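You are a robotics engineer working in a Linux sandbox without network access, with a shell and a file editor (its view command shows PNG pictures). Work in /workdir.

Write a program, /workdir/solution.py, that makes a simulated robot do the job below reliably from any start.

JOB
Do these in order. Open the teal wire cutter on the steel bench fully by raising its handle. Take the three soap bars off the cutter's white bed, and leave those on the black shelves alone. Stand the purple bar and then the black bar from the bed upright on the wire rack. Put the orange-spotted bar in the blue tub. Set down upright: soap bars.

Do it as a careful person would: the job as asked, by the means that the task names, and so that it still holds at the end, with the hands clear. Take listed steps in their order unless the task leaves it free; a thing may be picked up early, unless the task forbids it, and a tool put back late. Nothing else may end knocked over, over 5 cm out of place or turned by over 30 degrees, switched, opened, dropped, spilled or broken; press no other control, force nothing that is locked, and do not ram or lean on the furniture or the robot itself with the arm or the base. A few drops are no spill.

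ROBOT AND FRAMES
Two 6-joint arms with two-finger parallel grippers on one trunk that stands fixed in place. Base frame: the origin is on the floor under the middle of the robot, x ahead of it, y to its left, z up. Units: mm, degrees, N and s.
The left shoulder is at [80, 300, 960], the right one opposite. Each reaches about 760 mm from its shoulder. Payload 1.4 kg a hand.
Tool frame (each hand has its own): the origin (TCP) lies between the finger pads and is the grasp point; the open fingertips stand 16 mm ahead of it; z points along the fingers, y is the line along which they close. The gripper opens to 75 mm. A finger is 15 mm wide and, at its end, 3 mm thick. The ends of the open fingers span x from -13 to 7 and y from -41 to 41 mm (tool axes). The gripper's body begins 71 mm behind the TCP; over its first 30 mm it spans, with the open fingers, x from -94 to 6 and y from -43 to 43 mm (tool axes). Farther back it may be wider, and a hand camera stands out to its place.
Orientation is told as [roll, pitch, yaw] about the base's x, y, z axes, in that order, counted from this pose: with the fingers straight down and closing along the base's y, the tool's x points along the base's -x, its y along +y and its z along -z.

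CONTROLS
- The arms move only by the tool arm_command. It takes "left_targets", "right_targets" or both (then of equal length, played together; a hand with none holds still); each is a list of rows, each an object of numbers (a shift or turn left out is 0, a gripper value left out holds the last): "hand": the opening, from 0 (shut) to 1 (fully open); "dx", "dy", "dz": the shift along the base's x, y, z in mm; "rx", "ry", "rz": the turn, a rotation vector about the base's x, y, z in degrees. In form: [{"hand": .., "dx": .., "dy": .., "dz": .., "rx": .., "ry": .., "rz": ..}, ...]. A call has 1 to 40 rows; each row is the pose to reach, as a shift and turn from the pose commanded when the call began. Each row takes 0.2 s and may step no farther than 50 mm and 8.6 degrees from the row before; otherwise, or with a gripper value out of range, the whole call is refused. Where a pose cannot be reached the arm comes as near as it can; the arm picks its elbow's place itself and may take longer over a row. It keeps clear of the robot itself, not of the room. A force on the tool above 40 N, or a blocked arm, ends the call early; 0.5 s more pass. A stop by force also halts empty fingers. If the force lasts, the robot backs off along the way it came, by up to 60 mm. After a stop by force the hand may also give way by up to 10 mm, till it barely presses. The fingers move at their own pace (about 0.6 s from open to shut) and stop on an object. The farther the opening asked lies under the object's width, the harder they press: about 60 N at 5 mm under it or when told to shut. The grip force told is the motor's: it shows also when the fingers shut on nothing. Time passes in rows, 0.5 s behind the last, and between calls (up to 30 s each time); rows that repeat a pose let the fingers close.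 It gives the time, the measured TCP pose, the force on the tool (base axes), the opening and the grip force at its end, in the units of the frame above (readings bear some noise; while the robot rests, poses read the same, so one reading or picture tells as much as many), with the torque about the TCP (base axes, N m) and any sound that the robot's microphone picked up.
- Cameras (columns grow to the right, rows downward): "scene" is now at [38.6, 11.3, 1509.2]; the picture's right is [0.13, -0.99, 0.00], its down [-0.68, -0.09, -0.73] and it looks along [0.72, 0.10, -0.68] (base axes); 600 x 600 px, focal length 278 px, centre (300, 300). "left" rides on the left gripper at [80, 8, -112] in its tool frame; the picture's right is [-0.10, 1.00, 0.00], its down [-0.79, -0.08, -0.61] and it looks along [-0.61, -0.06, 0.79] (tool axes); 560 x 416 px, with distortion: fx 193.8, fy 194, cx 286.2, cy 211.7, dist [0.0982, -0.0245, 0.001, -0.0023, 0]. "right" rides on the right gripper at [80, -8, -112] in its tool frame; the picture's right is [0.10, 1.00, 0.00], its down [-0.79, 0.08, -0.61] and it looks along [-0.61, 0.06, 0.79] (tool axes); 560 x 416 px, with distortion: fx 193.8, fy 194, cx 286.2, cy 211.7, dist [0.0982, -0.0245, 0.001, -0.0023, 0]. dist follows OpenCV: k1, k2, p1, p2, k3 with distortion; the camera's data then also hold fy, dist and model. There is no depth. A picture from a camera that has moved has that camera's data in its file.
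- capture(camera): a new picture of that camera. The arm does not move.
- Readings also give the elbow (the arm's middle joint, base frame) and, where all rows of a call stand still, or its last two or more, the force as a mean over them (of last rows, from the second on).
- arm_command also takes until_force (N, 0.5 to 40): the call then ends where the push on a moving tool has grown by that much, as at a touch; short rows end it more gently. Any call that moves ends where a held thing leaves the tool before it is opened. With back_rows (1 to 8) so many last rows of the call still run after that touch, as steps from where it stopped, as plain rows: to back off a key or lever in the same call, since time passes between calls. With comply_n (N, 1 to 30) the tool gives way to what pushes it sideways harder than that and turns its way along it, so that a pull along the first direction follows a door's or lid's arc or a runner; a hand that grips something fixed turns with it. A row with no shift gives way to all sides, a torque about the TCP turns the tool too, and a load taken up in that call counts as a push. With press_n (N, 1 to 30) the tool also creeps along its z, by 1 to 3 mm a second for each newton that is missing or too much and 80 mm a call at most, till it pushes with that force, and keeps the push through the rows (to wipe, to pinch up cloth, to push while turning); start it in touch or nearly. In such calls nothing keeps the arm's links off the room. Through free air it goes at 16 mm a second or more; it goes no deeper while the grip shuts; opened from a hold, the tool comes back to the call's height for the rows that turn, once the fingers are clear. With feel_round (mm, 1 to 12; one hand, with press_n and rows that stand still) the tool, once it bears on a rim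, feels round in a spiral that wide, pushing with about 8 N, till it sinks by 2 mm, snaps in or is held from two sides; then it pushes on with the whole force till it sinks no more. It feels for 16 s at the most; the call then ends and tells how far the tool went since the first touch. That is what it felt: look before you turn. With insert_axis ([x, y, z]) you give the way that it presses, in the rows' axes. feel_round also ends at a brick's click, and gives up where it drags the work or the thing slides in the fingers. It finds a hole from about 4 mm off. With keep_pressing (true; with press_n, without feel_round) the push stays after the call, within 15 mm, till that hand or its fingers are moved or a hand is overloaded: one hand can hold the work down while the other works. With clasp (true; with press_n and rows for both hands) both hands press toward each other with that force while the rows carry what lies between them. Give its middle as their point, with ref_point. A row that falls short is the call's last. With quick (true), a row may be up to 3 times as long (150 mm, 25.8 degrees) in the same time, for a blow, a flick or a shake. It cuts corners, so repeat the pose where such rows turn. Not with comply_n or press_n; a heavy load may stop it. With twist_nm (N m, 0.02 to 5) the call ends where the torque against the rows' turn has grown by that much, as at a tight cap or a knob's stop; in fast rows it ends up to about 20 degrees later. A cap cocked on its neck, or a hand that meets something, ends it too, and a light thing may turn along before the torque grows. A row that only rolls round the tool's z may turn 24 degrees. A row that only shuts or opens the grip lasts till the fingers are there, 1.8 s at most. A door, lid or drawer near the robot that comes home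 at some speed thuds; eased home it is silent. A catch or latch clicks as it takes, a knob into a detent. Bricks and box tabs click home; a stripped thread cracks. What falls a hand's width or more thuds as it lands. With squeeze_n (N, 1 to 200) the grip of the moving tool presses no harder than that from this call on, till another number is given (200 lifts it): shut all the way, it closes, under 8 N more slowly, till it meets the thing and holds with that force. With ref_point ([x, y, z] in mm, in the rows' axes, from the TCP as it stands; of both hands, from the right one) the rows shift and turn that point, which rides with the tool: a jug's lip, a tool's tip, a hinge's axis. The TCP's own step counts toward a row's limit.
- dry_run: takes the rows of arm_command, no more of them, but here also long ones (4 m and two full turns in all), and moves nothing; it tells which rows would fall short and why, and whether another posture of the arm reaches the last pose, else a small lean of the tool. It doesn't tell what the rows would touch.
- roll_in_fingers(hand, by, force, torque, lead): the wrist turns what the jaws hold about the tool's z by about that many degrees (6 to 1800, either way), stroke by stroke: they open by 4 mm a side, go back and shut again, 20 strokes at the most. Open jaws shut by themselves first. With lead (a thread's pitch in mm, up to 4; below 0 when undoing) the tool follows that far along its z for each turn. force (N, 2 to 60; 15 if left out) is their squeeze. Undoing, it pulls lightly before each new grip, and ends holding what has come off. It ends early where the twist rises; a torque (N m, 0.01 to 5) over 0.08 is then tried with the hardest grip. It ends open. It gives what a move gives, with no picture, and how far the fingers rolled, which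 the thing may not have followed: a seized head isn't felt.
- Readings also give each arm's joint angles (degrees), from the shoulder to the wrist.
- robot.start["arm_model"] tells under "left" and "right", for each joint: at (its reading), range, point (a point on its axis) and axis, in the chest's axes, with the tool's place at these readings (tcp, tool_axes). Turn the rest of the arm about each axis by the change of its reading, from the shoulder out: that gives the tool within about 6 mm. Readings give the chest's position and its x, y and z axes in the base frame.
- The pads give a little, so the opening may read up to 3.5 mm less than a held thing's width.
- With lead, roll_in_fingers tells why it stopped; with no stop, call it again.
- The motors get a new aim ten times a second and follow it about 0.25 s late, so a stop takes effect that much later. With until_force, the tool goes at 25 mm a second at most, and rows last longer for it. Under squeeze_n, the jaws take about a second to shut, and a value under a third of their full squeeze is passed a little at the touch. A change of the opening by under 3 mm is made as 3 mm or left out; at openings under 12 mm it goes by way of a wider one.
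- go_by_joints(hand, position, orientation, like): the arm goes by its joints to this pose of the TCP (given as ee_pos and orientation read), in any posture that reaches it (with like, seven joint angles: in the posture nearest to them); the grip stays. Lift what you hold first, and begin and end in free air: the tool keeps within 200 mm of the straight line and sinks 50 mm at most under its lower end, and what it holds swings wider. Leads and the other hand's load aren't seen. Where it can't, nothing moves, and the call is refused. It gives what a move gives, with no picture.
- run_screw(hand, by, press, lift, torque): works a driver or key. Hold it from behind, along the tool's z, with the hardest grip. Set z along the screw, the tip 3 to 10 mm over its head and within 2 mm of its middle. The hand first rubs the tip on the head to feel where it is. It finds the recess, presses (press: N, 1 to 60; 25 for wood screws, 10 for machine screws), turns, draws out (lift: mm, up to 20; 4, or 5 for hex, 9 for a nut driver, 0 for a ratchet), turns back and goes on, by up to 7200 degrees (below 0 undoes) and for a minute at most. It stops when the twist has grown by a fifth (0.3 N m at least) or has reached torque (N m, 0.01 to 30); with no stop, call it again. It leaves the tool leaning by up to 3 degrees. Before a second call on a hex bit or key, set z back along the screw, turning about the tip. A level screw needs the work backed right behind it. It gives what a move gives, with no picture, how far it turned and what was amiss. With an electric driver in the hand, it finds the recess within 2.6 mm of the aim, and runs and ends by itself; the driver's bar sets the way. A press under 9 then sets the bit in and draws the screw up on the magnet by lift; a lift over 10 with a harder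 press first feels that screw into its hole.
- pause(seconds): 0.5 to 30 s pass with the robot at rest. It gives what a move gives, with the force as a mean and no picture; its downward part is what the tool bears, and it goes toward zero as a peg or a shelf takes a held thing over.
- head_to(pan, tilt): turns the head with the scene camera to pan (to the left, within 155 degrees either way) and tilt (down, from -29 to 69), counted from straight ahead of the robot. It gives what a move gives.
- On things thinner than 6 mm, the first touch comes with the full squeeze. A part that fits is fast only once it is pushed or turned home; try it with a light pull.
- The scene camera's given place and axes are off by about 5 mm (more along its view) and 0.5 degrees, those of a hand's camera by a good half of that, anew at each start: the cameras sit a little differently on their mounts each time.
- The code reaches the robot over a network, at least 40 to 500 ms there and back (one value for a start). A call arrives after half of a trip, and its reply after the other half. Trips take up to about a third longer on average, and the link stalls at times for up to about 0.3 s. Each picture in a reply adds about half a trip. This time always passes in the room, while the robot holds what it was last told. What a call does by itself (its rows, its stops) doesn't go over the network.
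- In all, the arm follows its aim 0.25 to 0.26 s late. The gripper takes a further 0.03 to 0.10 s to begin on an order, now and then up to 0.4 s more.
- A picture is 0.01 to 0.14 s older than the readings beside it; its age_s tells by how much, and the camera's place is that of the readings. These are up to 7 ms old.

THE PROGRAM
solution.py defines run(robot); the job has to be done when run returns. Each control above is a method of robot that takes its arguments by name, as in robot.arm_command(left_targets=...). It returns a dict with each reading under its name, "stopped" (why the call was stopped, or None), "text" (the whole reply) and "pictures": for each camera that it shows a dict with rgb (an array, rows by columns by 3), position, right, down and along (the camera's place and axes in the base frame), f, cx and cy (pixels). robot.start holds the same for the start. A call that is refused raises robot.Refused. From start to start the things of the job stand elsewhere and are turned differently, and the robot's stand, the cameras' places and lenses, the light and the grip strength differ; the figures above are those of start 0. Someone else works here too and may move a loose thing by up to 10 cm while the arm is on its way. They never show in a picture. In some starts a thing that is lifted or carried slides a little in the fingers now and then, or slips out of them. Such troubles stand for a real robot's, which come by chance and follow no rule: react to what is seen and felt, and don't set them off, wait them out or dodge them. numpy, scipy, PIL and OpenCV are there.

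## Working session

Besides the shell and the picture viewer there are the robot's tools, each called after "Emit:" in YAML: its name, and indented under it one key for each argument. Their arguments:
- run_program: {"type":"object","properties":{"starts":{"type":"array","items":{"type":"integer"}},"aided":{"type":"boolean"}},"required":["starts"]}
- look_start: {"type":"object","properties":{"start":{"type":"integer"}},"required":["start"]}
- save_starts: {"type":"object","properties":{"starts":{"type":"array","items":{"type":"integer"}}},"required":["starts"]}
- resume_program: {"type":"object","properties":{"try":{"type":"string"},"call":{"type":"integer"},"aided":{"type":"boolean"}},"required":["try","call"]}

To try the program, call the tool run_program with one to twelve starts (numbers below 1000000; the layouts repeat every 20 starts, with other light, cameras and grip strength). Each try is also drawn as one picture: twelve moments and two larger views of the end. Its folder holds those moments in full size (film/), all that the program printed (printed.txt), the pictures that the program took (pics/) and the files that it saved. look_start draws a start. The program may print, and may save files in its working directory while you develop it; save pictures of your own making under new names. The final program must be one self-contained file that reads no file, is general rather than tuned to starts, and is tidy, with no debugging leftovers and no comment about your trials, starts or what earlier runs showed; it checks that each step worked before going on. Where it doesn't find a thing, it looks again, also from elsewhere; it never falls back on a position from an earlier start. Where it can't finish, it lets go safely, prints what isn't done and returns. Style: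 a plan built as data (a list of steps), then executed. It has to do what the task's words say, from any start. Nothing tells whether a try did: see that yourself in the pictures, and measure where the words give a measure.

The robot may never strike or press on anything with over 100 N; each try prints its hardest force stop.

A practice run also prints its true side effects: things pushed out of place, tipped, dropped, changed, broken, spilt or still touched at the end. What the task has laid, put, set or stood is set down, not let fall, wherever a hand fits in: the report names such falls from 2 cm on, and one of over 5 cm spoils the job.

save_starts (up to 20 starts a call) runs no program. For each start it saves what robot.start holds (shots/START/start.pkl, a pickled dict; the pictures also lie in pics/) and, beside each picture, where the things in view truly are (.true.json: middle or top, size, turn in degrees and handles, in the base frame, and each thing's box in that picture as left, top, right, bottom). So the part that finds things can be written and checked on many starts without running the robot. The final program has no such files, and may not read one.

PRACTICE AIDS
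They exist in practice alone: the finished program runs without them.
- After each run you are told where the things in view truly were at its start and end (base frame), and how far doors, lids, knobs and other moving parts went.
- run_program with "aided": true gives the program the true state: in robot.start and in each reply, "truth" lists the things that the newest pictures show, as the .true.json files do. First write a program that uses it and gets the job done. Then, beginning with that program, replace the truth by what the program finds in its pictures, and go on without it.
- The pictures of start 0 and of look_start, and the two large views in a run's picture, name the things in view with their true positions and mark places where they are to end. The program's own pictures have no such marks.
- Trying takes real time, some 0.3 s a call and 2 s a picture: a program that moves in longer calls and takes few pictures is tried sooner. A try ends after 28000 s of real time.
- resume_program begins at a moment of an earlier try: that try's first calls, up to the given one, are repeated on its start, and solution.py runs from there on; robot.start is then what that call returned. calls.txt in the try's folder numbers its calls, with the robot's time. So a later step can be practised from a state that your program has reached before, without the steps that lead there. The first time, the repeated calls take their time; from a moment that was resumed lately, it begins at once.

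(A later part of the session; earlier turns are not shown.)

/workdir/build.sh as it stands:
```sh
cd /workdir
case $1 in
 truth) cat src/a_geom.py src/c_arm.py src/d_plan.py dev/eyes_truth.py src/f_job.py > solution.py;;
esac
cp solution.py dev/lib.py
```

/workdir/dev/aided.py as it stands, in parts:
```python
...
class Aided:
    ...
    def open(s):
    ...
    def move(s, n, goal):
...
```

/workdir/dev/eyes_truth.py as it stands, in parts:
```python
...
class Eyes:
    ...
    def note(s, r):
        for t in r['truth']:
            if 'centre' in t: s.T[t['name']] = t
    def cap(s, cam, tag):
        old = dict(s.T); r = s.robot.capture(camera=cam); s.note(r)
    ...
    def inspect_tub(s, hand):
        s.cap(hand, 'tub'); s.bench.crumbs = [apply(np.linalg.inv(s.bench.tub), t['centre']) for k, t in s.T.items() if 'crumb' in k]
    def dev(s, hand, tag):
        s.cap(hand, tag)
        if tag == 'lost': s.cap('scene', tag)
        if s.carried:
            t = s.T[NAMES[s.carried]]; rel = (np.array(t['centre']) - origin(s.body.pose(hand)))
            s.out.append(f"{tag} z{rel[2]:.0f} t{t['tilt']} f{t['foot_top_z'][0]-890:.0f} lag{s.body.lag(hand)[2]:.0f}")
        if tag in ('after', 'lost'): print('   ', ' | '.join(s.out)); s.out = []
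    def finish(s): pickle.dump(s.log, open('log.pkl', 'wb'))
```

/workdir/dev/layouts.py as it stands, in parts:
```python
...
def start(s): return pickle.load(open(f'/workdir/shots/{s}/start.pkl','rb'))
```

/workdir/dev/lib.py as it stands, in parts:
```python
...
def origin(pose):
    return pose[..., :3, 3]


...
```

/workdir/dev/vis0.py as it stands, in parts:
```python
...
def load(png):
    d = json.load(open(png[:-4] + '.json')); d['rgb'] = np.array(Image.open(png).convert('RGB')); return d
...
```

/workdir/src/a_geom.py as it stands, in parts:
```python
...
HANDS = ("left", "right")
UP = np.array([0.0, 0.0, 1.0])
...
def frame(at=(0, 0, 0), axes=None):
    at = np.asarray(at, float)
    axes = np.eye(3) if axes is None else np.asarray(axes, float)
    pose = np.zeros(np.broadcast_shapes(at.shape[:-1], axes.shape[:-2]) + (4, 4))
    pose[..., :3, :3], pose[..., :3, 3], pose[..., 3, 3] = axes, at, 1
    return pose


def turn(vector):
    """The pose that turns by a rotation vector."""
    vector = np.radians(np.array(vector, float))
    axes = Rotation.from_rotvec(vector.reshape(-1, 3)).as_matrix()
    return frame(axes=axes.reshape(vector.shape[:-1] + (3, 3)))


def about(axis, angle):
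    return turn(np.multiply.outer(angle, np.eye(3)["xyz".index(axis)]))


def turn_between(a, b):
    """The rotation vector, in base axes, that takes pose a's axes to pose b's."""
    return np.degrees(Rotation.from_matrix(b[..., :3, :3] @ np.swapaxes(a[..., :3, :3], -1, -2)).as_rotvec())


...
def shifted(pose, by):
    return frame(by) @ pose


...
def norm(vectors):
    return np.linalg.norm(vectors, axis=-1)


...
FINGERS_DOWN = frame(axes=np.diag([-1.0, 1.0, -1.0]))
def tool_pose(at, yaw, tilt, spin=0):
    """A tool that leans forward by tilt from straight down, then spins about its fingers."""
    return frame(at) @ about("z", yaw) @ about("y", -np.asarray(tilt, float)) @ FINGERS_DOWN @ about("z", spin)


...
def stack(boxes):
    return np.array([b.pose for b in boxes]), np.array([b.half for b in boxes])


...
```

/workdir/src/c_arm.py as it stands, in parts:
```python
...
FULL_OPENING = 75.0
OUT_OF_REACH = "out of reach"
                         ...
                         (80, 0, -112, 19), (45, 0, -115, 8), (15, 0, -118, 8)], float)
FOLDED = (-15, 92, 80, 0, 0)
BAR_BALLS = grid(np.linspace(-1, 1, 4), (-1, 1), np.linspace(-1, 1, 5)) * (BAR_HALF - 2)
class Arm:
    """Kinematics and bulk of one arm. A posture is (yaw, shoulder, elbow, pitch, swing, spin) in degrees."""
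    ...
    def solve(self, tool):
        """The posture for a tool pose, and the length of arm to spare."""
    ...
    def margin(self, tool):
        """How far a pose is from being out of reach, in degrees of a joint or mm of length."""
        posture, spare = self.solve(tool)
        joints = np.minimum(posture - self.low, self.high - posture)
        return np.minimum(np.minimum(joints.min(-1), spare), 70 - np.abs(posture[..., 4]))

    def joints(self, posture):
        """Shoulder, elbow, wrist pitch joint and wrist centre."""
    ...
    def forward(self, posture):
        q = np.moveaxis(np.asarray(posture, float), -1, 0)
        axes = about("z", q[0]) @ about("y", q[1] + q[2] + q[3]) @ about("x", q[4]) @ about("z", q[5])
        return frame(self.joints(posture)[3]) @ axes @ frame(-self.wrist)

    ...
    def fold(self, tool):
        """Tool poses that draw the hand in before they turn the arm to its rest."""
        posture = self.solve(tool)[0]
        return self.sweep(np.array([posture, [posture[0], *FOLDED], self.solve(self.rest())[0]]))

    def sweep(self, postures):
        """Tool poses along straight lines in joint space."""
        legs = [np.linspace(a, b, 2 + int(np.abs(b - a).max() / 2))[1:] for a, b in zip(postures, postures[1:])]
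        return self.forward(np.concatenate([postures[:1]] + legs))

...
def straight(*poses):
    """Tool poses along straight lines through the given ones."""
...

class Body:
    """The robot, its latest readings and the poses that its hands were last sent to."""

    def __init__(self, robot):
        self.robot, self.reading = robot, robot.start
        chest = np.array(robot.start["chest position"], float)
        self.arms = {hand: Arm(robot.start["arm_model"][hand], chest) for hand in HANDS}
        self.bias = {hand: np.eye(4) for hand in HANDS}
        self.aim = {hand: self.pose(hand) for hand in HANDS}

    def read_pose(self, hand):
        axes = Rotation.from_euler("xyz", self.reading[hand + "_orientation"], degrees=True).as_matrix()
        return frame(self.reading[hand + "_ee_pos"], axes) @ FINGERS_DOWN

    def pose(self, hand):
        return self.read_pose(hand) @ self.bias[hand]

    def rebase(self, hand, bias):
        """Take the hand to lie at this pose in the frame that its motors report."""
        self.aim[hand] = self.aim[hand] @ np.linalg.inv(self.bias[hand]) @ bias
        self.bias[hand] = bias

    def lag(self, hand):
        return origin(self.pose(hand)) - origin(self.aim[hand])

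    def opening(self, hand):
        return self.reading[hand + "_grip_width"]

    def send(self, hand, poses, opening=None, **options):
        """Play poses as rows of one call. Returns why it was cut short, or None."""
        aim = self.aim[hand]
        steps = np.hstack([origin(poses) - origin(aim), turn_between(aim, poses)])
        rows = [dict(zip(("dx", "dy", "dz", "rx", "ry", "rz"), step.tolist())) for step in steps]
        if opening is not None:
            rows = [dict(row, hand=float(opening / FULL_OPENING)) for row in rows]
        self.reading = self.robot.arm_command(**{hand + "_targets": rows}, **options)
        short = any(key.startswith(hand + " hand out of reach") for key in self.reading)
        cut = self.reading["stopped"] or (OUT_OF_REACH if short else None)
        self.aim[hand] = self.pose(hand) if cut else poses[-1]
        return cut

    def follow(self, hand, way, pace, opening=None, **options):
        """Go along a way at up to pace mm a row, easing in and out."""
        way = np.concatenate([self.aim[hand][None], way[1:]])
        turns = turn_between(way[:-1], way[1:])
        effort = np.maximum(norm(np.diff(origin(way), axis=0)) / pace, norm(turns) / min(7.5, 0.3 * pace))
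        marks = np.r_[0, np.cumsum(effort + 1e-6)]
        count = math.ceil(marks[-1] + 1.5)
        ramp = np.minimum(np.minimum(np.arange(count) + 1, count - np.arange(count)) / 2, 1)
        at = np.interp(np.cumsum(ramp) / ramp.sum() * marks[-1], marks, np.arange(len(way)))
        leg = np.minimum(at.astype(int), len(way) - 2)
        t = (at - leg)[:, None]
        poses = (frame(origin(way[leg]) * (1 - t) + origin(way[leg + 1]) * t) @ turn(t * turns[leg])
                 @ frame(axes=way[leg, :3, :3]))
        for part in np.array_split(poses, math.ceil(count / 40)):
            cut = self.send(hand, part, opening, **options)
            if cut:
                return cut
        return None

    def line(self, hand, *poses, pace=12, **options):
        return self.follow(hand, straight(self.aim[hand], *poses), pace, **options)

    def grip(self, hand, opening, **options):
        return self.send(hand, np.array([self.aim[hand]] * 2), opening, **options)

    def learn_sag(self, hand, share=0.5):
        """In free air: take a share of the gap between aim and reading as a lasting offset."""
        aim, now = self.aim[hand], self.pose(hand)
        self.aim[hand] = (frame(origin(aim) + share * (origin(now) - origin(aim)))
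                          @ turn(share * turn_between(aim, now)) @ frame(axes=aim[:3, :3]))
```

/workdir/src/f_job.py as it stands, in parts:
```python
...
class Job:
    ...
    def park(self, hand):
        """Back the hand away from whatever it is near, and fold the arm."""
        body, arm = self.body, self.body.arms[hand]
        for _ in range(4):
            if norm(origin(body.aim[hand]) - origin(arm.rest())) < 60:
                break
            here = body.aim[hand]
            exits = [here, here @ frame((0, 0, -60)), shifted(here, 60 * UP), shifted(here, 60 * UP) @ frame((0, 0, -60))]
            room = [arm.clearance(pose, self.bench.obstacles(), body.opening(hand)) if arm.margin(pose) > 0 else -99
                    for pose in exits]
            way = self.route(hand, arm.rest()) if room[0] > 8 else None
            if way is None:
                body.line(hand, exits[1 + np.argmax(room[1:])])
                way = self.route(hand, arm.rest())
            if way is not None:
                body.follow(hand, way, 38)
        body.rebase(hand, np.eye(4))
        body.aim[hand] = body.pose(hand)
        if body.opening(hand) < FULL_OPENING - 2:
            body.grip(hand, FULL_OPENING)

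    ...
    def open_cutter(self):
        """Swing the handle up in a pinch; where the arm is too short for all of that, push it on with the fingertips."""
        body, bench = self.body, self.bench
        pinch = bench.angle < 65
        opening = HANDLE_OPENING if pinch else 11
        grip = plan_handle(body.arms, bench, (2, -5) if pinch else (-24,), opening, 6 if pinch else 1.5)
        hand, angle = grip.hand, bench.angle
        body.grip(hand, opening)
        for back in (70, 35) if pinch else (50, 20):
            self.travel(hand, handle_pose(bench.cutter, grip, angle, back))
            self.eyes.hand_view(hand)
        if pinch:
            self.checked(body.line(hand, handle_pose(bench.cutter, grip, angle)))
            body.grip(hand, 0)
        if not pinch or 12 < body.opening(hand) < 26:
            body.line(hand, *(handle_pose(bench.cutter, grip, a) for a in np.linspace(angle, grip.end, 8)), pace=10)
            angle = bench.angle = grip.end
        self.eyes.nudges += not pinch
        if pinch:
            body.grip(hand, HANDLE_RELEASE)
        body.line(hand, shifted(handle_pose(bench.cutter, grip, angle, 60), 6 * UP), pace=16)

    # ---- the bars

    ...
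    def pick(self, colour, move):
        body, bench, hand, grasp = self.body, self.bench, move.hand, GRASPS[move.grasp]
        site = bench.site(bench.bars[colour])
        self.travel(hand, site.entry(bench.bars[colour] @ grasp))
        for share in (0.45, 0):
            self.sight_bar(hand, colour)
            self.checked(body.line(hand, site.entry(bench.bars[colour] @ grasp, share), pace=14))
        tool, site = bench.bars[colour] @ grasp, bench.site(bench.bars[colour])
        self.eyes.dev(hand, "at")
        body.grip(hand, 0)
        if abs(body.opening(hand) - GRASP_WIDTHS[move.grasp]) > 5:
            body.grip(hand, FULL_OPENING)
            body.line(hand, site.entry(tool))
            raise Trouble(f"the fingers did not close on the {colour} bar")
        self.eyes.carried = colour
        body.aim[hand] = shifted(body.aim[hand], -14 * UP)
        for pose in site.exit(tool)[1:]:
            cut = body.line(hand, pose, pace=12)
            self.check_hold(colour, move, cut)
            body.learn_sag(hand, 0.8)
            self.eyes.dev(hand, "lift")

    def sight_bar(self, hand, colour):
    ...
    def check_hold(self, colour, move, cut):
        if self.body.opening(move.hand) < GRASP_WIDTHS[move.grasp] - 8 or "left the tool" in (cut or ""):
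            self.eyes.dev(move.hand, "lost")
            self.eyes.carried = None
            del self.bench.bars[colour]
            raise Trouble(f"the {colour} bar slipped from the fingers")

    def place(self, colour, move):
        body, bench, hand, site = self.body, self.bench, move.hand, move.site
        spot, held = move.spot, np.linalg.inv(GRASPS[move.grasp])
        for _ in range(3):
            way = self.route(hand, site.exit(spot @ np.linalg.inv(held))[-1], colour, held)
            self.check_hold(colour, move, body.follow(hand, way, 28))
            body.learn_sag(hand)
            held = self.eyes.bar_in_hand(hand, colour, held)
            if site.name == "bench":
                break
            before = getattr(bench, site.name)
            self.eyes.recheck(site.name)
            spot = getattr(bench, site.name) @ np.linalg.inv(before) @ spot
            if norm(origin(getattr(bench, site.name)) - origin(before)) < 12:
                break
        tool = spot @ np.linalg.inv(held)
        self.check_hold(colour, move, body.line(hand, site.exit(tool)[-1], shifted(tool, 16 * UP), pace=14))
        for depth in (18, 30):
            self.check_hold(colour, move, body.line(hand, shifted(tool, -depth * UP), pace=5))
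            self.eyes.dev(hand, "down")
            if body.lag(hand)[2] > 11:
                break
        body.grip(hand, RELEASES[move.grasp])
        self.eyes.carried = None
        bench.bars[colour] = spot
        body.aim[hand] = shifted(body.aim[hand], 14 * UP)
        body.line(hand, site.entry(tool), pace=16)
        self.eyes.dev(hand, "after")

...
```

Emit:
run_program:
  starts: [20,23,27]
  aided: true

```text
start 20: the program ran to its end; ended at 146 s after 90 calls; force stops 0; side effects: none; picture: runs/007_start20/film.png
truly, at the start (base frame, mm): soap cutter handle middle [684.0, 100.0, 1054.0], turned to 50.0 degrees (shut 0.0, open 74.0); lavender soap bar middle [623.0, -59.0, 965.0], turned -99.0 degrees; wire drying rack top [554.0, -253.0, 912.0], turned 93.0 degrees; charcoal soap bar middle [605.0, 56.0, 965.0], turned 92.0 degrees; orange-spotted soap bar middle [605.0, 200.0, 965.0], turned 90.0 degrees; scrap tub middle [500.0, 410.0, 930.0], turned 90.0 degrees; wire drying rack middle [554.0, -253.0, 901.0], turned 93.0 degrees; sponge middle [600.0, -480.0, 906.0]; wire soap cutter middle [574.0, 100.0, 922.0], turned 90.0 degrees; alcohol spray bottle middle [480.0, -640.0, 1002.0], turned -90.0 degrees; alcohol spray bottle trigger middle [480.0, -609.0, 1070.0], turned to -0.0 degrees (shut 0.0, open 20.0)
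truly, at the end (base frame, mm): soap cutter handle middle [759.0, 100.0, 1039.0], turned to 86.0 degrees (shut 0.0, open 74.0); lavender soap bar middle [552.0, -191.0, 953.0], turned -88.0 degrees; wire drying rack top [554.0, -253.0, 912.0], turned 93.0 degrees; charcoal soap bar middle [562.0, -310.0, 953.0], turned 92.0 degrees; orange-spotted soap bar middle [518.0, 417.0, 937.0], turned 150.0 degrees; scrap tub middle [500.0, 410.0, 930.0], turned 90.0 degrees; alcohol spray bottle trigger middle [480.0, -609.0, 1070.0], turned to -0.0 degrees (shut 0.0, open 20.0); alcohol spray bottle middle [480.0, -640.0, 1002.0], turned -90.0 degrees
truly, parts that move: soap cutter handle turns from 0 (shut) to 74 (open) degrees: 50 at the start, 50 to 86 on the way, 86 at the end; alcohol spray bottle trigger turns from 0 (shut) to 20 (open) degrees: -0 at the start, -0 to -0 on the way, -0 at the end; tenth wire peg turns from 0 (shut) to 360 (open) degrees: -0 at the start, -0 to -0 on the way, -0 at the end; eleventh wire peg turns from 0 (shut) to 360 (open) degrees: -0 at the start, -0 to -0 on the way, 0 at the end; ninth wire peg turns from 0 (shut) to 360 (open) degrees: 0 at the start, 0 to 0 on the way, 0 at the end; eighth wire peg turns from 0 (shut) to 360 (open) degrees: -0 at the start, -0 to -0 on the way, -0 at the end; seventh wire peg turns from 0 (shut) to 360 (open) degrees: -0 at the start, -0 to -0 on the way, -0 at the end; third wire peg turns from 0 (shut) to 360 (open) degrees: -0 at the start, -0 to -0 on the way, -0 at the end
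angle 86.0
purple bar: from the bed to the rack with the right hand
    lift z-15 t3 f74 lag-1 | lift z-15 t1 f87 lag1 | preplace z-12 t1 f68 lag-1 | down z-12 t2 f21 lag17
black bar: from the bed to the rack with the right hand
    lift z-16 t2 f83 lag1 | lift z-17 t3 f69 lag-2 | preplace z-12 t2 f78 lag4 | down z-11 t2 f21 lag18
   off black [5. 3. 0.] 0
orange bar: from the bed to the tub with the left hand
    lift z-17 t1 f90 lag2 | lift z-17 t2 f75 lag-1 | preplace z-17 t1 f112 lag3 | down z-16 t4 f4 lag22
   off orange [8. 7. 0.] 9

start 23: the program ran to its end; ended at 179 s after 89 calls; force stops 0; side effects: none; picture: runs/007_start23/film.png
truly, at the start (base frame, mm): soap cutter handle middle [784.0, -200.0, 1054.0], turned to 50.0 degrees (shut 0.0, open 74.0); lavender soap bar middle [705.0, -356.0, 965.0], turned 88.0 degrees; wire drying rack top [608.0, -516.0, 912.0], turned -5.0 degrees; charcoal soap bar middle [705.0, -244.0, 965.0], turned 92.0 degrees; orange-spotted soap bar middle [705.0, -100.0, 965.0], turned 90.0 degrees; scrap tub middle [600.0, 110.0, 930.0], turned 90.0 degrees; soap crumb middle [482.0, 44.0, 891.0], turned 170.0 degrees; wire drying rack middle [608.0, -516.0, 901.0], turned -5.0 degrees; wire soap cutter middle [674.0, -200.0, 922.0], turned 90.0 degrees; rubber stamp middle [630.0, 590.0, 926.0], turned 90.0 degrees; soap box flap middle [695.0, 598.0, 1007.0], turned to 135.0 degrees (shut 0.0, open 135.0)
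truly, at the end (base frame, mm): soap cutter handle middle [810.0, -200.0, 1054.0], turned to 61.9 degrees (shut 0.0, open 74.0); lavender soap bar middle [705.0, -355.0, 965.0], turned 88.0 degrees; wire drying rack top [608.0, -516.0, 912.0], turned -5.0 degrees; charcoal soap bar middle [705.0, -245.0, 965.0], turned 92.0 degrees; orange-spotted soap bar middle [705.0, -100.0, 965.0], turned 90.0 degrees; scrap tub middle [600.0, 110.0, 930.0], turned 90.0 degrees
truly, parts that move: soap cutter handle turns from 0 (shut) to 74 (open) degrees: 50 at the start, 50 to 61.9 on the way, 61.9 at the end; soap box flap turns from 0 (shut) to 135 (open) degrees: 135 at the start, 135 to 135 on the way, 135 at the end; fourth wire peg turns from 0 (shut) to 360 (open) degrees: -0 at the start, -0 to -0 on the way, -0 at the end; fifth wire peg turns from 0 (shut) to 360 (open) degrees: 0 at the start, 0 to 0 on the way, 0 at the end; third wire peg turns from 0 (shut) to 360 (open) degrees: -0 at the start, -0 to -0 on the way, -0 at the end; sixth wire peg turns from 0 (shut) to 360 (open) degrees: 0 at the start, 0 to 0 on the way, 0 at the end; second wire peg turns from 0 (shut) to 360 (open) degrees: -0 at the start, -0 to -0 on the way, -0 at the end; seventh wire peg turns from 0 (shut) to 360 (open) degrees: -0 at the start, -0 to -0 on the way, 0 at the end
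angle 51.8
angle 53.6
angle 55.0
angle 57.6
angle 59.3
angle 61.9
not done: open the cutter
not done: stand the purple bar on the rack
not done: stand the black bar on the rack
not done: stand the orange-spotted bar in the tub

start 27: the program ran to its end; ended at 225 s after 143 calls; force stops 0; side effects: none; picture: runs/007_start27/film.png
truly, at the start (base frame, mm): soap cutter handle middle [784.0, 200.0, 1054.0], turned to 50.0 degrees (shut 0.0, open 74.0); lavender soap bar middle [705.0, 44.0, 965.0], turned 88.0 degrees; wire drying rack top [711.0, -159.0, 912.0], turned 11.0 degrees; charcoal soap bar middle [705.0, 156.0, 965.0], turned 92.0 degrees; orange-spotted soap bar middle [705.0, 300.0, 965.0], turned 90.0 degrees; scrap tub middle [600.0, 510.0, 930.0], turned 90.0 degrees; soap crumb middle [482.0, 444.0, 891.0], turned 170.0 degrees; sponge middle [700.0, -380.0, 906.0]; alcohol spray bottle middle [580.0, -540.0, 1002.0], turned -90.0 degrees; wire soap cutter middle [674.0, 200.0, 922.0], turned 90.0 degrees; wire drying rack middle [711.0, -159.0, 901.0], turned 11.0 degrees
truly, at the end (base frame, mm): soap cutter handle middle [859.0, 200.0, 1039.0], turned to 86.0 degrees (shut 0.0, open 74.0); lavender soap bar middle [721.0, -152.0, 953.0], turned 10.0 degrees; wire drying rack top [714.0, -158.0, 912.0], turned 11.0 degrees; charcoal soap bar middle [642.0, -173.0, 953.0], turned 56.0 degrees; orange-spotted soap bar middle [592.0, 489.0, 939.0], turned 71.0 degrees; scrap tub middle [593.0, 507.0, 930.0], turned 86.0 degrees; soap crumb middle [482.0, 444.0, 891.0], turned 170.0 degrees; soap crumb middle [477.0, 426.0, 891.0], turned 130.0 degrees; soap crumb middle [483.0, 438.0, 891.0], turned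 -150.0 degrees
truly, parts that move: soap cutter handle turns from 0 (shut) to 74 (open) degrees: 50 at the start, 50 to 86 on the way, 86 at the end; seventh wire peg turns from 0 (shut) to 360 (open) degrees: -0 at the start, -0 to -0 on the way, -0 at the end; eighth wire peg turns from 0 (shut) to 360 (open) degrees: -0 at the start, -0 to -0 on the way, -0 at the end; sixth wire peg turns from 0 (shut) to 360 (open) degrees: 0 at the start, 0 to 0 on the way, 0 at the end; ninth wire peg turns from 0 (shut) to 360 (open) degrees: 0 at the start, 0 to 0.1 on the way, 0.1 at the end; fifth wire peg turns from 0 (shut) to 360 (open) degrees: 0 at the start, 0 to 0 on the way, 0 at the end; eleventh wire peg turns from 0 (shut) to 360 (open) degrees: -0 at the start, -0 to -0 on the way, -0 at the end; fourth wire peg turns from 0 (shut) to 360 (open) degrees: -0 at the start, -0 to -0 on the way, -0 at the end
angle 68.3
angle 86.0
purple bar: from the bed to the bench with the left hand
    lift z-25 t6 f82 lag1 | lift z-25 t7 f64 lag-3 | preplace z-24 t2 f47 lag2 | down z-22 t3 f0 lag21
   off purple [ 7. -1.  0.] 0
purple bar: from the bench to the rack with the right hand
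    lift z-14 t2 f46 lag1 | lift z-16 t3 f25 lag-3 | preplace z-9 t1 f81 lag6 | down z-9 t4 f22 lag20
   off purple [10.  7.  0.] 0
black bar: from the bed to the bench with the left hand
    lift z-20 t5 f83 lag2 | lift z-20 t6 f63 lag-2 | preplace z-20 t6 f48 lag5 | down z-19 t5 f0 lag27
   off black [6. 3. 0.] 0
black bar: from the bench to the rack with the right hand
    lift z-15 t4 f36 lag-2 | lift z-15 t1 f46 lag0 | preplace z-12 t2 f82 lag6 | down z-11 t2 f22 lag18
   off black [7. 0. 0.] 0
orange bar: from the bed to the tub with the left hand
    lift z-25 t3 f85 lag1 | lift z-24 t4 f70 lag-2 | preplace z-22 t1 f115 lag4 | down z-23 t4 f7 lag24
```

```bash
cd /workdir && sed -n 1,22p runs/007_start23/calls.txt | cut -c1-260; python3 - <<'E'
import sys,pickle; sys.path.insert(0,'dev')
from lib import *
L=pickle.load(open('runs/007_start23/log.pkl','rb'))
for e in L[:7]:
    rd=e['reading']; print(e['tag'],rd['right_ee_pos'],rd['right_orientation'],origin(e['aim']['right']).round(),rd['right_grip_width'],[k+str(v) for k,v in rd.items() if 'reach' in k])
for r in ('007_start20','007_start27'):
  L=pickle.load(open(f'runs/{r}/log.pkl','rb'))
  e=[e for e in L if e['tag']=='tub'][0]; print([(t['name'],t['centre'],t['size']) for t in e['T'].values() if 'crumb' in t['name']],[n for n in e['seen'] if 'crumb' in n], e['T']['scrap tub']['centre'])
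E
ls runs/007_start20/pics | grep png | tr '\n' ' '
```

```text
1 1.9 s arm_command
2 5.9 s arm_command
3 7.9 s arm_command
4 11.9 s arm_command
5 12.2 s capture
6 14.4 s arm_command
7 19.5 s arm_command
8 19.8 s capture
9 21.4 s arm_command
10 21.7 s capture
11 23.7 s arm_command
12 25.1 s arm_command
13 26.5 s arm_command
14 28.5 s arm_command
15 33.9 s arm_command
16 35.3 s arm_command
17 35.6 s capture
18 37.9 s arm_command
19 42.9 s arm_command
20 43.2 s capture
21 44.8 s arm_command
22 45.1 s capture
parked [102.8, -544.9, 1030.4] [-0.2, -22.5, -79.8] [ 103. -547. 1033.] 75.0 []
handle [616.1, -240.6, 1164.7] [84.0, -0.2, -89.8] [ 618. -240. 1167.] 50.0 []
handle [653.7, -240.2, 1181.5] [85.8, -0.2, -89.9] [ 655. -240. 1168.] 50.0 []
parked [106.0, -547.7, 1041.8] [0.2, -23.0, -80.4] [ 106. -548. 1042.] 75.0 []
handle [621.9, -238.9, 1168.9] [84.5, -0.6, -90.0] [ 625. -239. 1170.] 50.0 []
handle [661.9, -238.0, 1184.6] [85.8, -0.3, -90.0] [ 662. -239. 1171.] 50.0 []
parked [106.4, -552.4, 1044.2] [0.1, -23.6, -80.4] [ 107. -552. 1044.] 75.0 []
[('soap crumb', [476.0, 431.0, 896.0], [8.0, 6.0, 4.0])] ['soap crumb', 'soap crumb', 'soap crumb', 'soap crumb'] [500.0, 410.0, 930.0]
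[('soap crumb', [630.0, 513.0, 896.0], [10.0, 7.0, 4.0])] ['soap crumb', 'soap crumb', 'soap crumb', 'soap crumb'] [600.0, 510.0, 930.0]
000_left.png 000_right.png 000_scene.png 007_scene.png 011_left.png 013_left.png 023_scene.png 026_right.png 028_right.png 030_right.png 034_right.png 036_right.png 038_right.png 039_scene.png 042_right.png 046_right.png 050_scene.png 053_right.png 055_right.png 057_right.png 061_right.png 063_right.png 066_right.png 067_scene.png 070_right.png 074_right.png 078_scene.png 080_left.png 084_left.png 087_left.png 089_left.png 092_left.png 095_left.png 097_left.png 098_scene.png 101_left.png 105_left.png 108_scene.png 
```

```bash
cd /workdir && cat > dev/e3.py <<'E'

import pickle
def run(robot):
    b = Body(robot); rng = np.random.default_rng(3); out = []
    for h in HANDS:
        arm = b.arms[h]; s = b.aim[h]
        if origin(s)[2] < 1000: b.line(h, shifted(s, (-25, 0, 130)), pace=30)
        b.follow(h, arm.fold(b.aim[h]), 38)
        def go(way, pace, tag):
            cut = b.follow(h, way, pace)
            out.append(dict(h=h, tag=tag, cmd=arm.solve(b.aim[h])[0], way=arm.solve(way)[0], q=arm.solve(b.pose(h))[0], e=b.lag(h), cut=cut, raw=b.reading[h + '_joint angles']))
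        for r, z, tilt, spin in ((420, 1000, 45, 0), (520, 980, 55, 0), (620, 1000, 68, 0), (600, 1170, 85, 90)):
            Y = frame(arm.base * (1, 1, 0)) @ about('z', arm.side * 70)
            P = Y @ tool_pose((r, 0, z), 0, tilt, spin)
            go(arm.sweep(np.array([arm.solve(b.aim[h])[0], arm.solve(P @ frame((0, 0, -80)))[0]])), 38, 'travel')
            for tag, Q in (('in', P @ frame((0, 0, -36))), ('in', P), ('up', shifted(P, 50 * UP)), ('back', shifted(P, Y[:3, :3] @ (-90, 0, 50))), ('side', shifted(P, Y[:3, :3] @ (-90, -60, 50))), ('out', shifted(P, 50 * UP)), ('down', P), ('down', shifted(P, -8 * UP)), ('rot', P @ about('y', 6)), ('rot', P @ about('y', -6)), ('rot', P @ about('x', 6)), ('rot', P @ about('z', 8)), ('rot', P)):
                if arm.margin(Q) > 2: go(straight(b.aim[h], Q), 13, tag)
            q0 = arm.solve(b.pose(h))[0]; b.reading = robot.pause(seconds=2); print(h, 'creep', (arm.solve(b.pose(h))[0] - q0).round(1))
        b.follow(h, arm.fold(b.aim[h]), 38)
    pickle.dump(out, open('sys.pkl', 'wb'))
E
cat src/a_geom.py src/c_arm.py dev/e3.py > solution.py
```

```text
(no output)
```

Emit:
run_program:
  starts: [23,40]

```text
start 23: the program ran to its end; ended at 262 s after 126 calls; force stops 0; side effects: none; picture: runs/008_start23/film.png
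truly, at the start (base frame, mm): soap cutter handle middle [784.0, -200.0, 1054.0], turned to 50.0 degrees (shut 0.0, open 74.0); lavender soap bar middle [705.0, -356.0, 965.0], turned 88.0 degrees; wire drying rack top [608.0, -516.0, 912.0], turned -5.0 degrees; charcoal soap bar middle [705.0, -244.0, 965.0], turned 92.0 degrees; orange-spotted soap bar middle [705.0, -100.0, 965.0], turned 90.0 degrees; scrap tub middle [600.0, 110.0, 930.0], turned 90.0 degrees; soap crumb middle [482.0, 44.0, 891.0], turned 170.0 degrees; wire drying rack middle [608.0, -516.0, 901.0], turned -5.0 degrees; wire soap cutter middle [674.0, -200.0, 922.0], turned 90.0 degrees; rubber stamp middle [630.0, 590.0, 926.0], turned 90.0 degrees; soap box flap middle [695.0, 598.0, 1007.0], turned to 135.0 degrees (shut 0.0, open 135.0)
truly, at the end (base frame, mm): soap cutter handle middle [784.0, -200.0, 1054.0], turned to 50.0 degrees (shut 0.0, open 74.0); lavender soap bar middle [705.0, -356.0, 965.0], turned 88.0 degrees; wire drying rack top [608.0, -516.0, 912.0], turned -5.0 degrees; charcoal soap bar middle [705.0, -244.0, 965.0], turned 92.0 degrees; orange-spotted soap bar middle [705.0, -100.0, 965.0], turned 90.0 degrees; scrap tub middle [600.0, 110.0, 930.0], turned 90.0 degrees
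truly, parts that move: soap cutter handle turns from 0 (shut) to 74 (open) degrees: 50 at the start, 50 to 50 on the way, 50 at the end; soap box flap turns from 0 (shut) to 135 (open) degrees: 135 at the start, 135 to 135 on the way, 135 at the end; alcohol spray bottle trigger turns from 0 (shut) to 20 (open) degrees: -0 at the start, -0 to -0 on the way, -0 at the end
left creep [ 0. -0.  0. -0.  0.  0.]
left creep [-0.   0.  -0.   0.  -0.1 -0.1]
left creep [ 0.   0.  -0.1  0.2  0.   0. ]
left creep [-0.   0.  -0.1  0.  -0.  -0. ]
right creep [ 0.1 -0.   0.  -0.   0.2  0.1]
right creep [ 0.   0.  -0.   0.  -0.1 -0. ]
right creep [ 0.1 -0.   0.1 -0.2  0.1  0.1]
right creep [-0.  -0.  -0.   0.1  0.1  0. ]

start 40: the program ran to its end; ended at 256 s after 126 calls; force stops 0; side effects: none; picture: runs/008_start40/film.png
truly, at the start (base frame, mm): soap cutter handle middle [684.0, 100.0, 1054.0], turned to 50.0 degrees (shut 0.0, open 74.0); lavender soap bar middle [623.0, -59.0, 965.0], turned -99.0 degrees; wire drying rack top [554.0, -253.0, 912.0], turned 93.0 degrees; charcoal soap bar middle [605.0, 56.0, 965.0], turned 92.0 degrees; orange-spotted soap bar middle [605.0, 200.0, 965.0], turned 90.0 degrees; scrap tub middle [500.0, 410.0, 930.0], turned 90.0 degrees; soap crumb middle [382.0, 344.0, 891.0], turned 170.0 degrees; wire drying rack middle [554.0, -253.0, 901.0], turned 93.0 degrees; sponge middle [600.0, -480.0, 906.0]; eleventh wire peg middle [578.0, 248.0, 1104.0], turned to -0.0 degrees (shut 0.0, open 360.0); wire soap cutter middle [574.0, 100.0, 922.0], turned 90.0 degrees; eighth wire peg middle [578.0, 163.0, 1104.0], turned to -0.0 degrees (shut 0.0, open 360.0)
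truly, at the end (base frame, mm): soap cutter handle middle [684.0, 100.0, 1054.0], turned to 50.0 degrees (shut 0.0, open 74.0); lavender soap bar middle [623.0, -59.0, 965.0], turned -99.0 degrees; wire drying rack top [554.0, -253.0, 912.0], turned 93.0 degrees; charcoal soap bar middle [605.0, 56.0, 965.0], turned 92.0 degrees; orange-spotted soap bar middle [605.0, 200.0, 965.0], turned 90.0 degrees; scrap tub middle [500.0, 410.0, 930.0], turned 90.0 degrees; soap crumb middle [382.0, 344.0, 891.0], turned 170.0 degrees; alcohol spray bottle trigger middle [480.0, -609.0, 1070.0], turned to -0.0 degrees (shut 0.0, open 20.0); alcohol spray bottle middle [480.0, -640.0, 1002.0], turned -90.0 degrees
truly, parts that move: soap cutter handle turns from 0 (shut) to 74 (open) degrees: 50 at the start, 50 to 50 on the way, 50 at the end; eleventh wire peg turns from 0 (shut) to 360 (open) degrees: -0 at the start, -0 to -0 on the way, -0 at the end; eighth wire peg turns from 0 (shut) to 360 (open) degrees: -0 at the start, -0 to -0 on the way, -0 at the end; soap box flap turns from 0 (shut) to 135 (open) degrees: 135 at the start, 135 to 135 on the way, 135 at the end; alcohol spray bottle trigger turns from 0 (shut) to 20 (open) degrees: -0 at the start, -0 to -0 on the way, -0 at the end
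left creep [-0.  -0.   0.  -0.  -0.1 -0. ]
left creep [ 0.   0.   0.  -0.   0.  -0.1]
left creep [-0.  0. -0. -0. -0. -0.]
left creep [-0.   0.  -0.1 -0.1 -0.   0. ]
right creep [ 0.  0. -0.  0.  0.  0.]
right creep [ 0.   0.  -0.1  0.2  0.   0. ]
right creep [ 0.  -0.   0.1 -0.   0.   0. ]
right creep [-0.   0.  -0.1  0.1 -0.  -0. ]
```

```bash
cd /workdir && python3 - <<'E'
import pickle,numpy as np
np.set_printoptions(linewidth=200,suppress=True,precision=2)
for r in ('008_start23','008_start40'):
    D=pickle.load(open(f'runs/{r}/sys.pkl','rb'))
    for h in ('left','right'):
        d=[x for x in D if x['h']==h and not x['cut']]
        E=np.array([x['q']-x['cmd'] for x in d]); M=np.array([x['way'][-1]-x['way'][0] for x in d])
        out=[]
        for j in range(6):
            big=np.abs(M[:,j])>4; A=np.c_[np.ones(big.sum()),-np.sign(M[big,j])]
            c=np.linalg.lstsq(A,E[big,j],rcond=None)[0]; out.append((c[0],c[1],np.std(A@c-E[big,j])))
        print(r,h,'off',np.array(out)[:,0],'band',np.array(out)[:,1],'res',np.array(out)[:,2])
    if r=='008_start23':
        for x in d[14:42]: print(x['tag'].ljust(6),(x['way'][-1]-x['way'][0]).round(1),(x['q']-x['cmd']).round(1),x['e'].round())
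E
```

```text
008_start23 left off [-0.01 -0.02  0.22 -0.07  0.03 -0.01] band [0.19 0.62 0.59 0.5  0.39 0.36] res [0.19 0.18 0.25 0.21 0.19 0.16]
008_start23 right off [ 0.02  0.01  0.16 -0.01  0.07 -0.02] band [0.24 0.61 0.52 0.54 0.43 0.25] res [0.06 0.23 0.27 0.29 0.12 0.11]
travel [ -0.    0.4  -0.1 -10.3   0.   -0. ] [-0.3 -0.5  0.3  0.6 -0.2 -0. ] [-3.  3. -0.]
in     [-0.   8.5 -3.8 -4.7 -0.  -0. ] [-0.3 -0.5  0.7  0.3 -0.2 -0.1] [-3.  3. -1.]
in     [-0.   7.2 -4.3 -2.8 -0.  -0. ] [-0.1 -0.7  0.9  0.3 -0.2 -0.1] [-2.  4. -1.]
up     [ 0.  -1.4 -9.6 11.   0.  -0. ] [ 0.1  0.6  0.9 -0.7  0.  -0. ] [  1.   1. -10.]
back   [  0.  -19.6  22.1  -2.5   0.    0. ] [0.2 0.2 0.1 0.  0.3 0.2] [ 0.  0. -2.]
side   [-10.6   1.3  -1.3   0.5  -8.7  -6.2] [ 0.3 -0.8  1.  -0.5  0.5  0.4] [ 0.  3. -0.]
out    [ 10.6  18.4 -20.8   2.    8.7   6.2] [-0.2 -0.8  1.2 -0.9 -0.2 -0.2] [-2.  1.  1.]
down   [  0.    1.4   9.6 -11.    0.   -0. ] [-0.2 -0.7 -0.2  0.2 -0.2 -0.1] [-1. -0.  7.]
down   [ 0.   0.4  1.3 -1.7  0.  -0. ] [-0.  -0.9  0.1  0.1 -0.1 -0.1] [-0.  1.  7.]
rot    [ -0.    3.1 -10.   12.9  -0.    0. ] [-0.1 -0.7  0.7 -0.6 -0.3 -0.1] [-0.  1.  3.]
rot    [  0.   -6.   16.4 -22.4   0.   -0. ] [-0.2  0.8 -0.2  0.3 -0.3 -0.2] [-1. -1. -6.]
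rot    [ 2.4  2.8 -8.  11.4  8.   1.4] [-0.1 -0.7  0.6 -0.3 -0.2 -0. ] [-1.  1.  3.]
rot    [-3.3 -0.3  0.4 -0.3 -8.7  6.1] [ 0.4 -0.5  0.2  0.2  0.5 -0.2] [1. 2. 2.]
rot    [ 0.9  0.  -0.1  0.1  0.7 -7.5] [-0.1 -0.5  0.3 -0.1  0.   0.4] [-1.  1.  2.]
travel [  0.   -2.2   1.3 -12.1   0.   -0. ] [-0.1  0.9 -0.3  0.4  0.  -0.2] [-1. -1. -8.]
in     [-0.   9.5 -9.3 -0.2 -0.  -0. ] [ 0.1 -0.7  0.7  0.2  0.1 -0.2] [-1.  3.  1.]
in     [-0.   8.1 -9.2  1.1 -0.  -0. ] [-0.  -0.8  1.  -0.7  0.  -0.2] [-1.  2.  3.]
up     [ 0.  -1.2 -9.5 10.7  0.   0. ] [-0.   0.5  1.  -0.8  0.1 -0.2] [ -1.  -0. -10.]
back   [  0.  -20.5  28.6  -8.1   0.    0. ] [ 0.1  0.8 -0.4  0.4  0.2 -0.1] [ 1. -1. -5.]
side   [-8.7  1.  -1.3  0.5 -8.1 -3.3] [ 0.3 -0.5  0.4 -0.1  0.5  0.3] [1. 2. 2.]
out    [  8.7  19.6 -27.4   7.6   8.1   3.3] [-0.1 -0.9  0.5 -0.2 -0.2 -0.3] [-2.  2.  6.]
down   [  0.    1.2   9.5 -10.7   0.    0. ] [-0.1 -0.8 -0.2  0.3 -0.3 -0.3] [-1.  1.  9.]
down   [ 0.   0.4  1.2 -1.6  0.   0. ] [-0.1 -0.7 -0.5  0.6 -0.2 -0.3] [-1. -0.  8.]
rot    [ -0.    2.5 -10.7  14.2  -0.    0. ] [-0.1 -0.9  1.  -0.9 -0.1 -0.1] [-2.  1.  5.]
rot    [  0.   -4.4  17.1 -24.7   0.   -0. ] [-0.1  0.7 -0.6  1.1 -0.3 -0.1] [-0. -0. -7.]
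rot    [ 2.1  1.8 -8.1 12.3  7.9  0.8] [-0.2 -0.8  0.9 -1.2 -0.3 -0.2] [-1.  0.  6.]
rot    [-2.8 -0.3  0.5 -0.3 -8.6  6.9] [ 0.2 -0.6  0.4 -0.3  0.4 -0.2] [0. 1. 4.]
rot    [ 0.7  0.  -0.1  0.1  0.7 -7.7] [-0.2 -0.5  0.4 -0.4 -0.1  0.3] [-2.  0.  4.]
008_start40 left off [-0.04  0.06  0.05  0.07 -0.05 -0.03] band [0.21 0.56 0.53 0.47 0.35 0.35] res [0.1  0.2  0.23 0.28 0.18 0.13]
008_start40 right off [-0.03  0.1  -0.    0.08 -0.11 -0.03] band [0.18 0.67 0.62 0.56 0.38 0.35] res [0.15 0.19 0.28 0.27 0.17 0.14]
```

```bash
cd /workdir && python3 - <<'E'
s=open('src/c_arm.py').read()
s=s[:s.index("class Body:")]+'''class Body:
    """The robot and its latest readings. A hand's aim is where it should be; what is sent leads that a little."""

    def __init__(self, robot):
        self.robot, self.reading = robot, robot.start
        chest = np.array(robot.start["chest position"], float)
        self.arms = {hand: Arm(robot.start["arm_model"][hand], chest) for hand in HANDS}
        self.bias = {hand: np.eye(4) for hand in HANDS}
        self.drag = {hand: np.zeros(6) for hand in HANDS}
        self.loaded = dict.fromkeys(HANDS, False)
        self.aim = {hand: self.pose(hand) for hand in HANDS}
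        self.sent = dict(self.aim)

    def read_pose(self, hand):
        axes = Rotation.from_euler("xyz", self.reading[hand + "_orientation"], degrees=True).as_matrix()
        return frame(self.reading[hand + "_ee_pos"], axes) @ FINGERS_DOWN

    def pose(self, hand):
        return self.read_pose(hand) @ self.bias[hand]

    def rebase(self, hand, bias):
        """Take the hand to lie at this pose in the frame that its motors report."""
        self.aim[hand] = self.aim[hand] @ np.linalg.inv(self.bias[hand]) @ bias
        self.bias[hand] = bias

    def lag(self, hand):
        return origin(self.pose(hand)) - origin(self.aim[hand])

    def opening(self, hand):
        return self.reading[hand + "_grip_width"]

    def lead(self, hand, poses):
        """What to command for the hand to follow these poses, given the joints' friction and a bar's weight."""
        arm = self.arms[hand]
        tools = np.concatenate([self.aim[hand][None], poses]) @ np.linalg.inv(self.bias[hand])
        postures = arm.solve(tools)[0]
        for n, step in enumerate(np.diff(postures, axis=0), 1):
            self.drag[hand] = np.clip(self.drag[hand] + np.clip(step / 0.3, -1, 1), -1, 1)
            postures[n] += JOINT_FRICTION * self.drag[hand]
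        if self.loaded[hand]:
            levers = np.stack([norm((origin(tools) - joint)[:, :2]) for joint in arm.joints(postures)[:3]], -1)
            postures[:, 1:4] -= JOINT_GIVE * levers
        return arm.forward(np.clip(postures[1:], np.maximum(arm.low + 1, (-180, -180, 5, -180, -180, -180)), arm.high - 1))

    def send(self, hand, poses, opening=None, **options):
        """Play poses as rows of one call. Returns why it was cut short, or None."""
        commands, sent = self.lead(hand, poses), self.sent[hand]
        steps = np.hstack([origin(commands) - origin(sent), turn_between(sent, commands)])
        strides = np.diff(steps, axis=0, prepend=0)
        splits = np.ceil(np.maximum(norm(strides[:, :3]) / 49, norm(strides[:, 3:]) / 8.4) + 1e-6).astype(int)
        steps = np.cumsum(np.repeat(strides / splits[:, None], splits, axis=0), axis=0)
        rows = [dict(zip(("dx", "dy", "dz", "rx", "ry", "rz"), step.tolist())) for step in steps]
        if opening is not None:
            rows = [dict(row, hand=float(opening / FULL_OPENING)) for row in rows]
        self.reading = self.robot.arm_command(**{hand + "_targets": rows}, **options)
        short = any(key.startswith(hand + " hand out of reach") for key in self.reading)
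        cut = self.reading["stopped"] or (OUT_OF_REACH if short else None)
        self.aim[hand], self.sent[hand] = (self.pose(hand), self.read_pose(hand)) if cut else (poses[-1], commands[-1])
        return cut

    def follow(self, hand, way, pace, **options):
        """Go along a way at up to pace mm a row, easing in and out."""
        way = np.concatenate([self.aim[hand][None], way[1:]])
        turns = turn_between(way[:-1], way[1:])
        effort = np.maximum(norm(np.diff(origin(way), axis=0)) / pace, norm(turns) / min(7, 0.3 * pace))
        marks = np.r_[0, np.cumsum(effort + 1e-6)]
        count = math.ceil(marks[-1] + 1.5)
        ramp = np.minimum(np.minimum(np.arange(count) + 1, count - np.arange(count)) / 2, 1)
        at = np.interp(np.cumsum(ramp) / ramp.sum() * marks[-1], marks, np.arange(len(way)))
        leg = np.minimum(at.astype(int), len(way) - 2)
        t = (at - leg)[:, None]
        poses = (frame(origin(way[leg]) * (1 - t) + origin(way[leg + 1]) * t) @ turn(t * turns[leg])
                 @ frame(axes=way[leg, :3, :3]))
        for part in np.array_split(poses, math.ceil(count / 30)):
            cut = self.send(hand, part, **options)
            if cut:
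                return cut
        return None

    def line(self, hand, *poses, pace=12, **options):
        return self.follow(hand, straight(self.aim[hand], *poses), pace, **options)

    def grip(self, hand, opening, **options):
        self.reading = self.robot.arm_command(**{hand + "_targets": [{"hand": float(opening / FULL_OPENING)}] * 2}, **options)

    def trim(self, hand, share=0.7):
        """In free air: take a share of the gap between aim and reading as a lasting offset."""
        lag, twist = share * self.lag(hand), turn(share * turn_between(self.aim[hand], self.pose(hand)))
        for poses in (self.aim, self.sent):
            poses[hand] = frame(origin(poses[hand]) + lag) @ twist @ frame(axes=poses[hand][:3, :3])
'''
s=s.replace("FOLDED = (","JOINT_FRICTION = np.array([0.2, 0.68, 0.62, 0.58, 0.38, 0.3])   # how far each joint trails its command\nJOINT_GIVE = np.array([1.1, 1.1, 6.0]) / 1000                   # how far a bar bends them, per mm of lever\nFOLDED = (")
open('src/c_arm.py','w').write(s)
s=open('src/f_job.py').read()
s=s.replace("learn_sag(hand, 0.8)","trim(hand)").replace("learn_sag","trim")
s=s.replace("        body.aim[hand] = shifted(body.aim[hand], -14 * UP)\n","        body.loaded[hand] = True\n").replace("        body.aim[hand] = shifted(body.aim[hand], 14 * UP)\n","")
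s=s.replace("        body.aim[hand] = body.pose(hand)\n","        body.trim(hand)\n")
s=s.replace('''            self.check_hold(colour, move, cut)
            body.trim(hand)
            self.eyes.dev(hand, "lift")
''','''            self.check_hold(colour, move, cut)
            self.eyes.dev(hand, "lift")
            body.trim(hand)
''')
s=s.replace('''shifted(tool, 16 * UP), pace=14))
        for depth in (18, 30):
''','''shifted(tool, 12 * UP), pace=14))
        self.eyes.dev(hand, "near")
        self.check_hold(colour, move, body.line(hand, shifted(tool, -2 * UP), pace=5))
        body.loaded[hand] = False
        for depth in (7, 20):
''').replace("if body.lag(hand)[2] > 11:","if body.lag(hand)[2] > 0:")
s=s.replace("            self.eyes.carried = None\n            del","            self.eyes.carried = None\n            self.body.loaded[move.hand] = False\n            del")
s=s.replace("(2, -5) if pinch","(3,) if pinch")
s=s.replace('''            body.grip(hand, 0)
        if not pinch or''','''            self.eyes.dev(hand, "hat")
            body.grip(hand, 0)
            self.eyes.dev(hand, "hpinch")
        if not pinch or''').replace("            angle = bench.angle = grip.end\n","            angle = bench.angle = grip.end\n            self.eyes.dev(hand, 'hend')\n").replace("6 * UP), pace=16)\n","6 * UP), pace=16)\n        self.eyes.dev(hand, 'after')\n")
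open('src/f_job.py','w').write(s)
s=open('dev/eyes_truth.py').read()
s=s.replace("            if 'centre' in t: s.T[t['name']] = t\n","            if 'centre' in t: s.T[t['name'] + (str(t['size']) + str(t['centre'][2] > 893) + str(t['yaw']) if 'crumb' in t['name'] else '')] = t\n")
s=s.replace("for k, t in s.T.items() if 'crumb' in k]","for k, t in s.T.items() if 'crumb' in k and t['centre'][2] > 893]; print(np.round(s.bench.crumbs).tolist())")
s=s.replace("        if tag in ('after'","        elif tag[0] == 'h': s.out.append(f\"{tag} {s.body.lag(hand).round()} w{s.body.opening(hand)} a{s.T['soap cutter handle']['now']}\")\n        if tag in ('after'")
open('dev/eyes_truth.py','w').write(s)
E
sh build.sh truth
```

```text
(no output)
```

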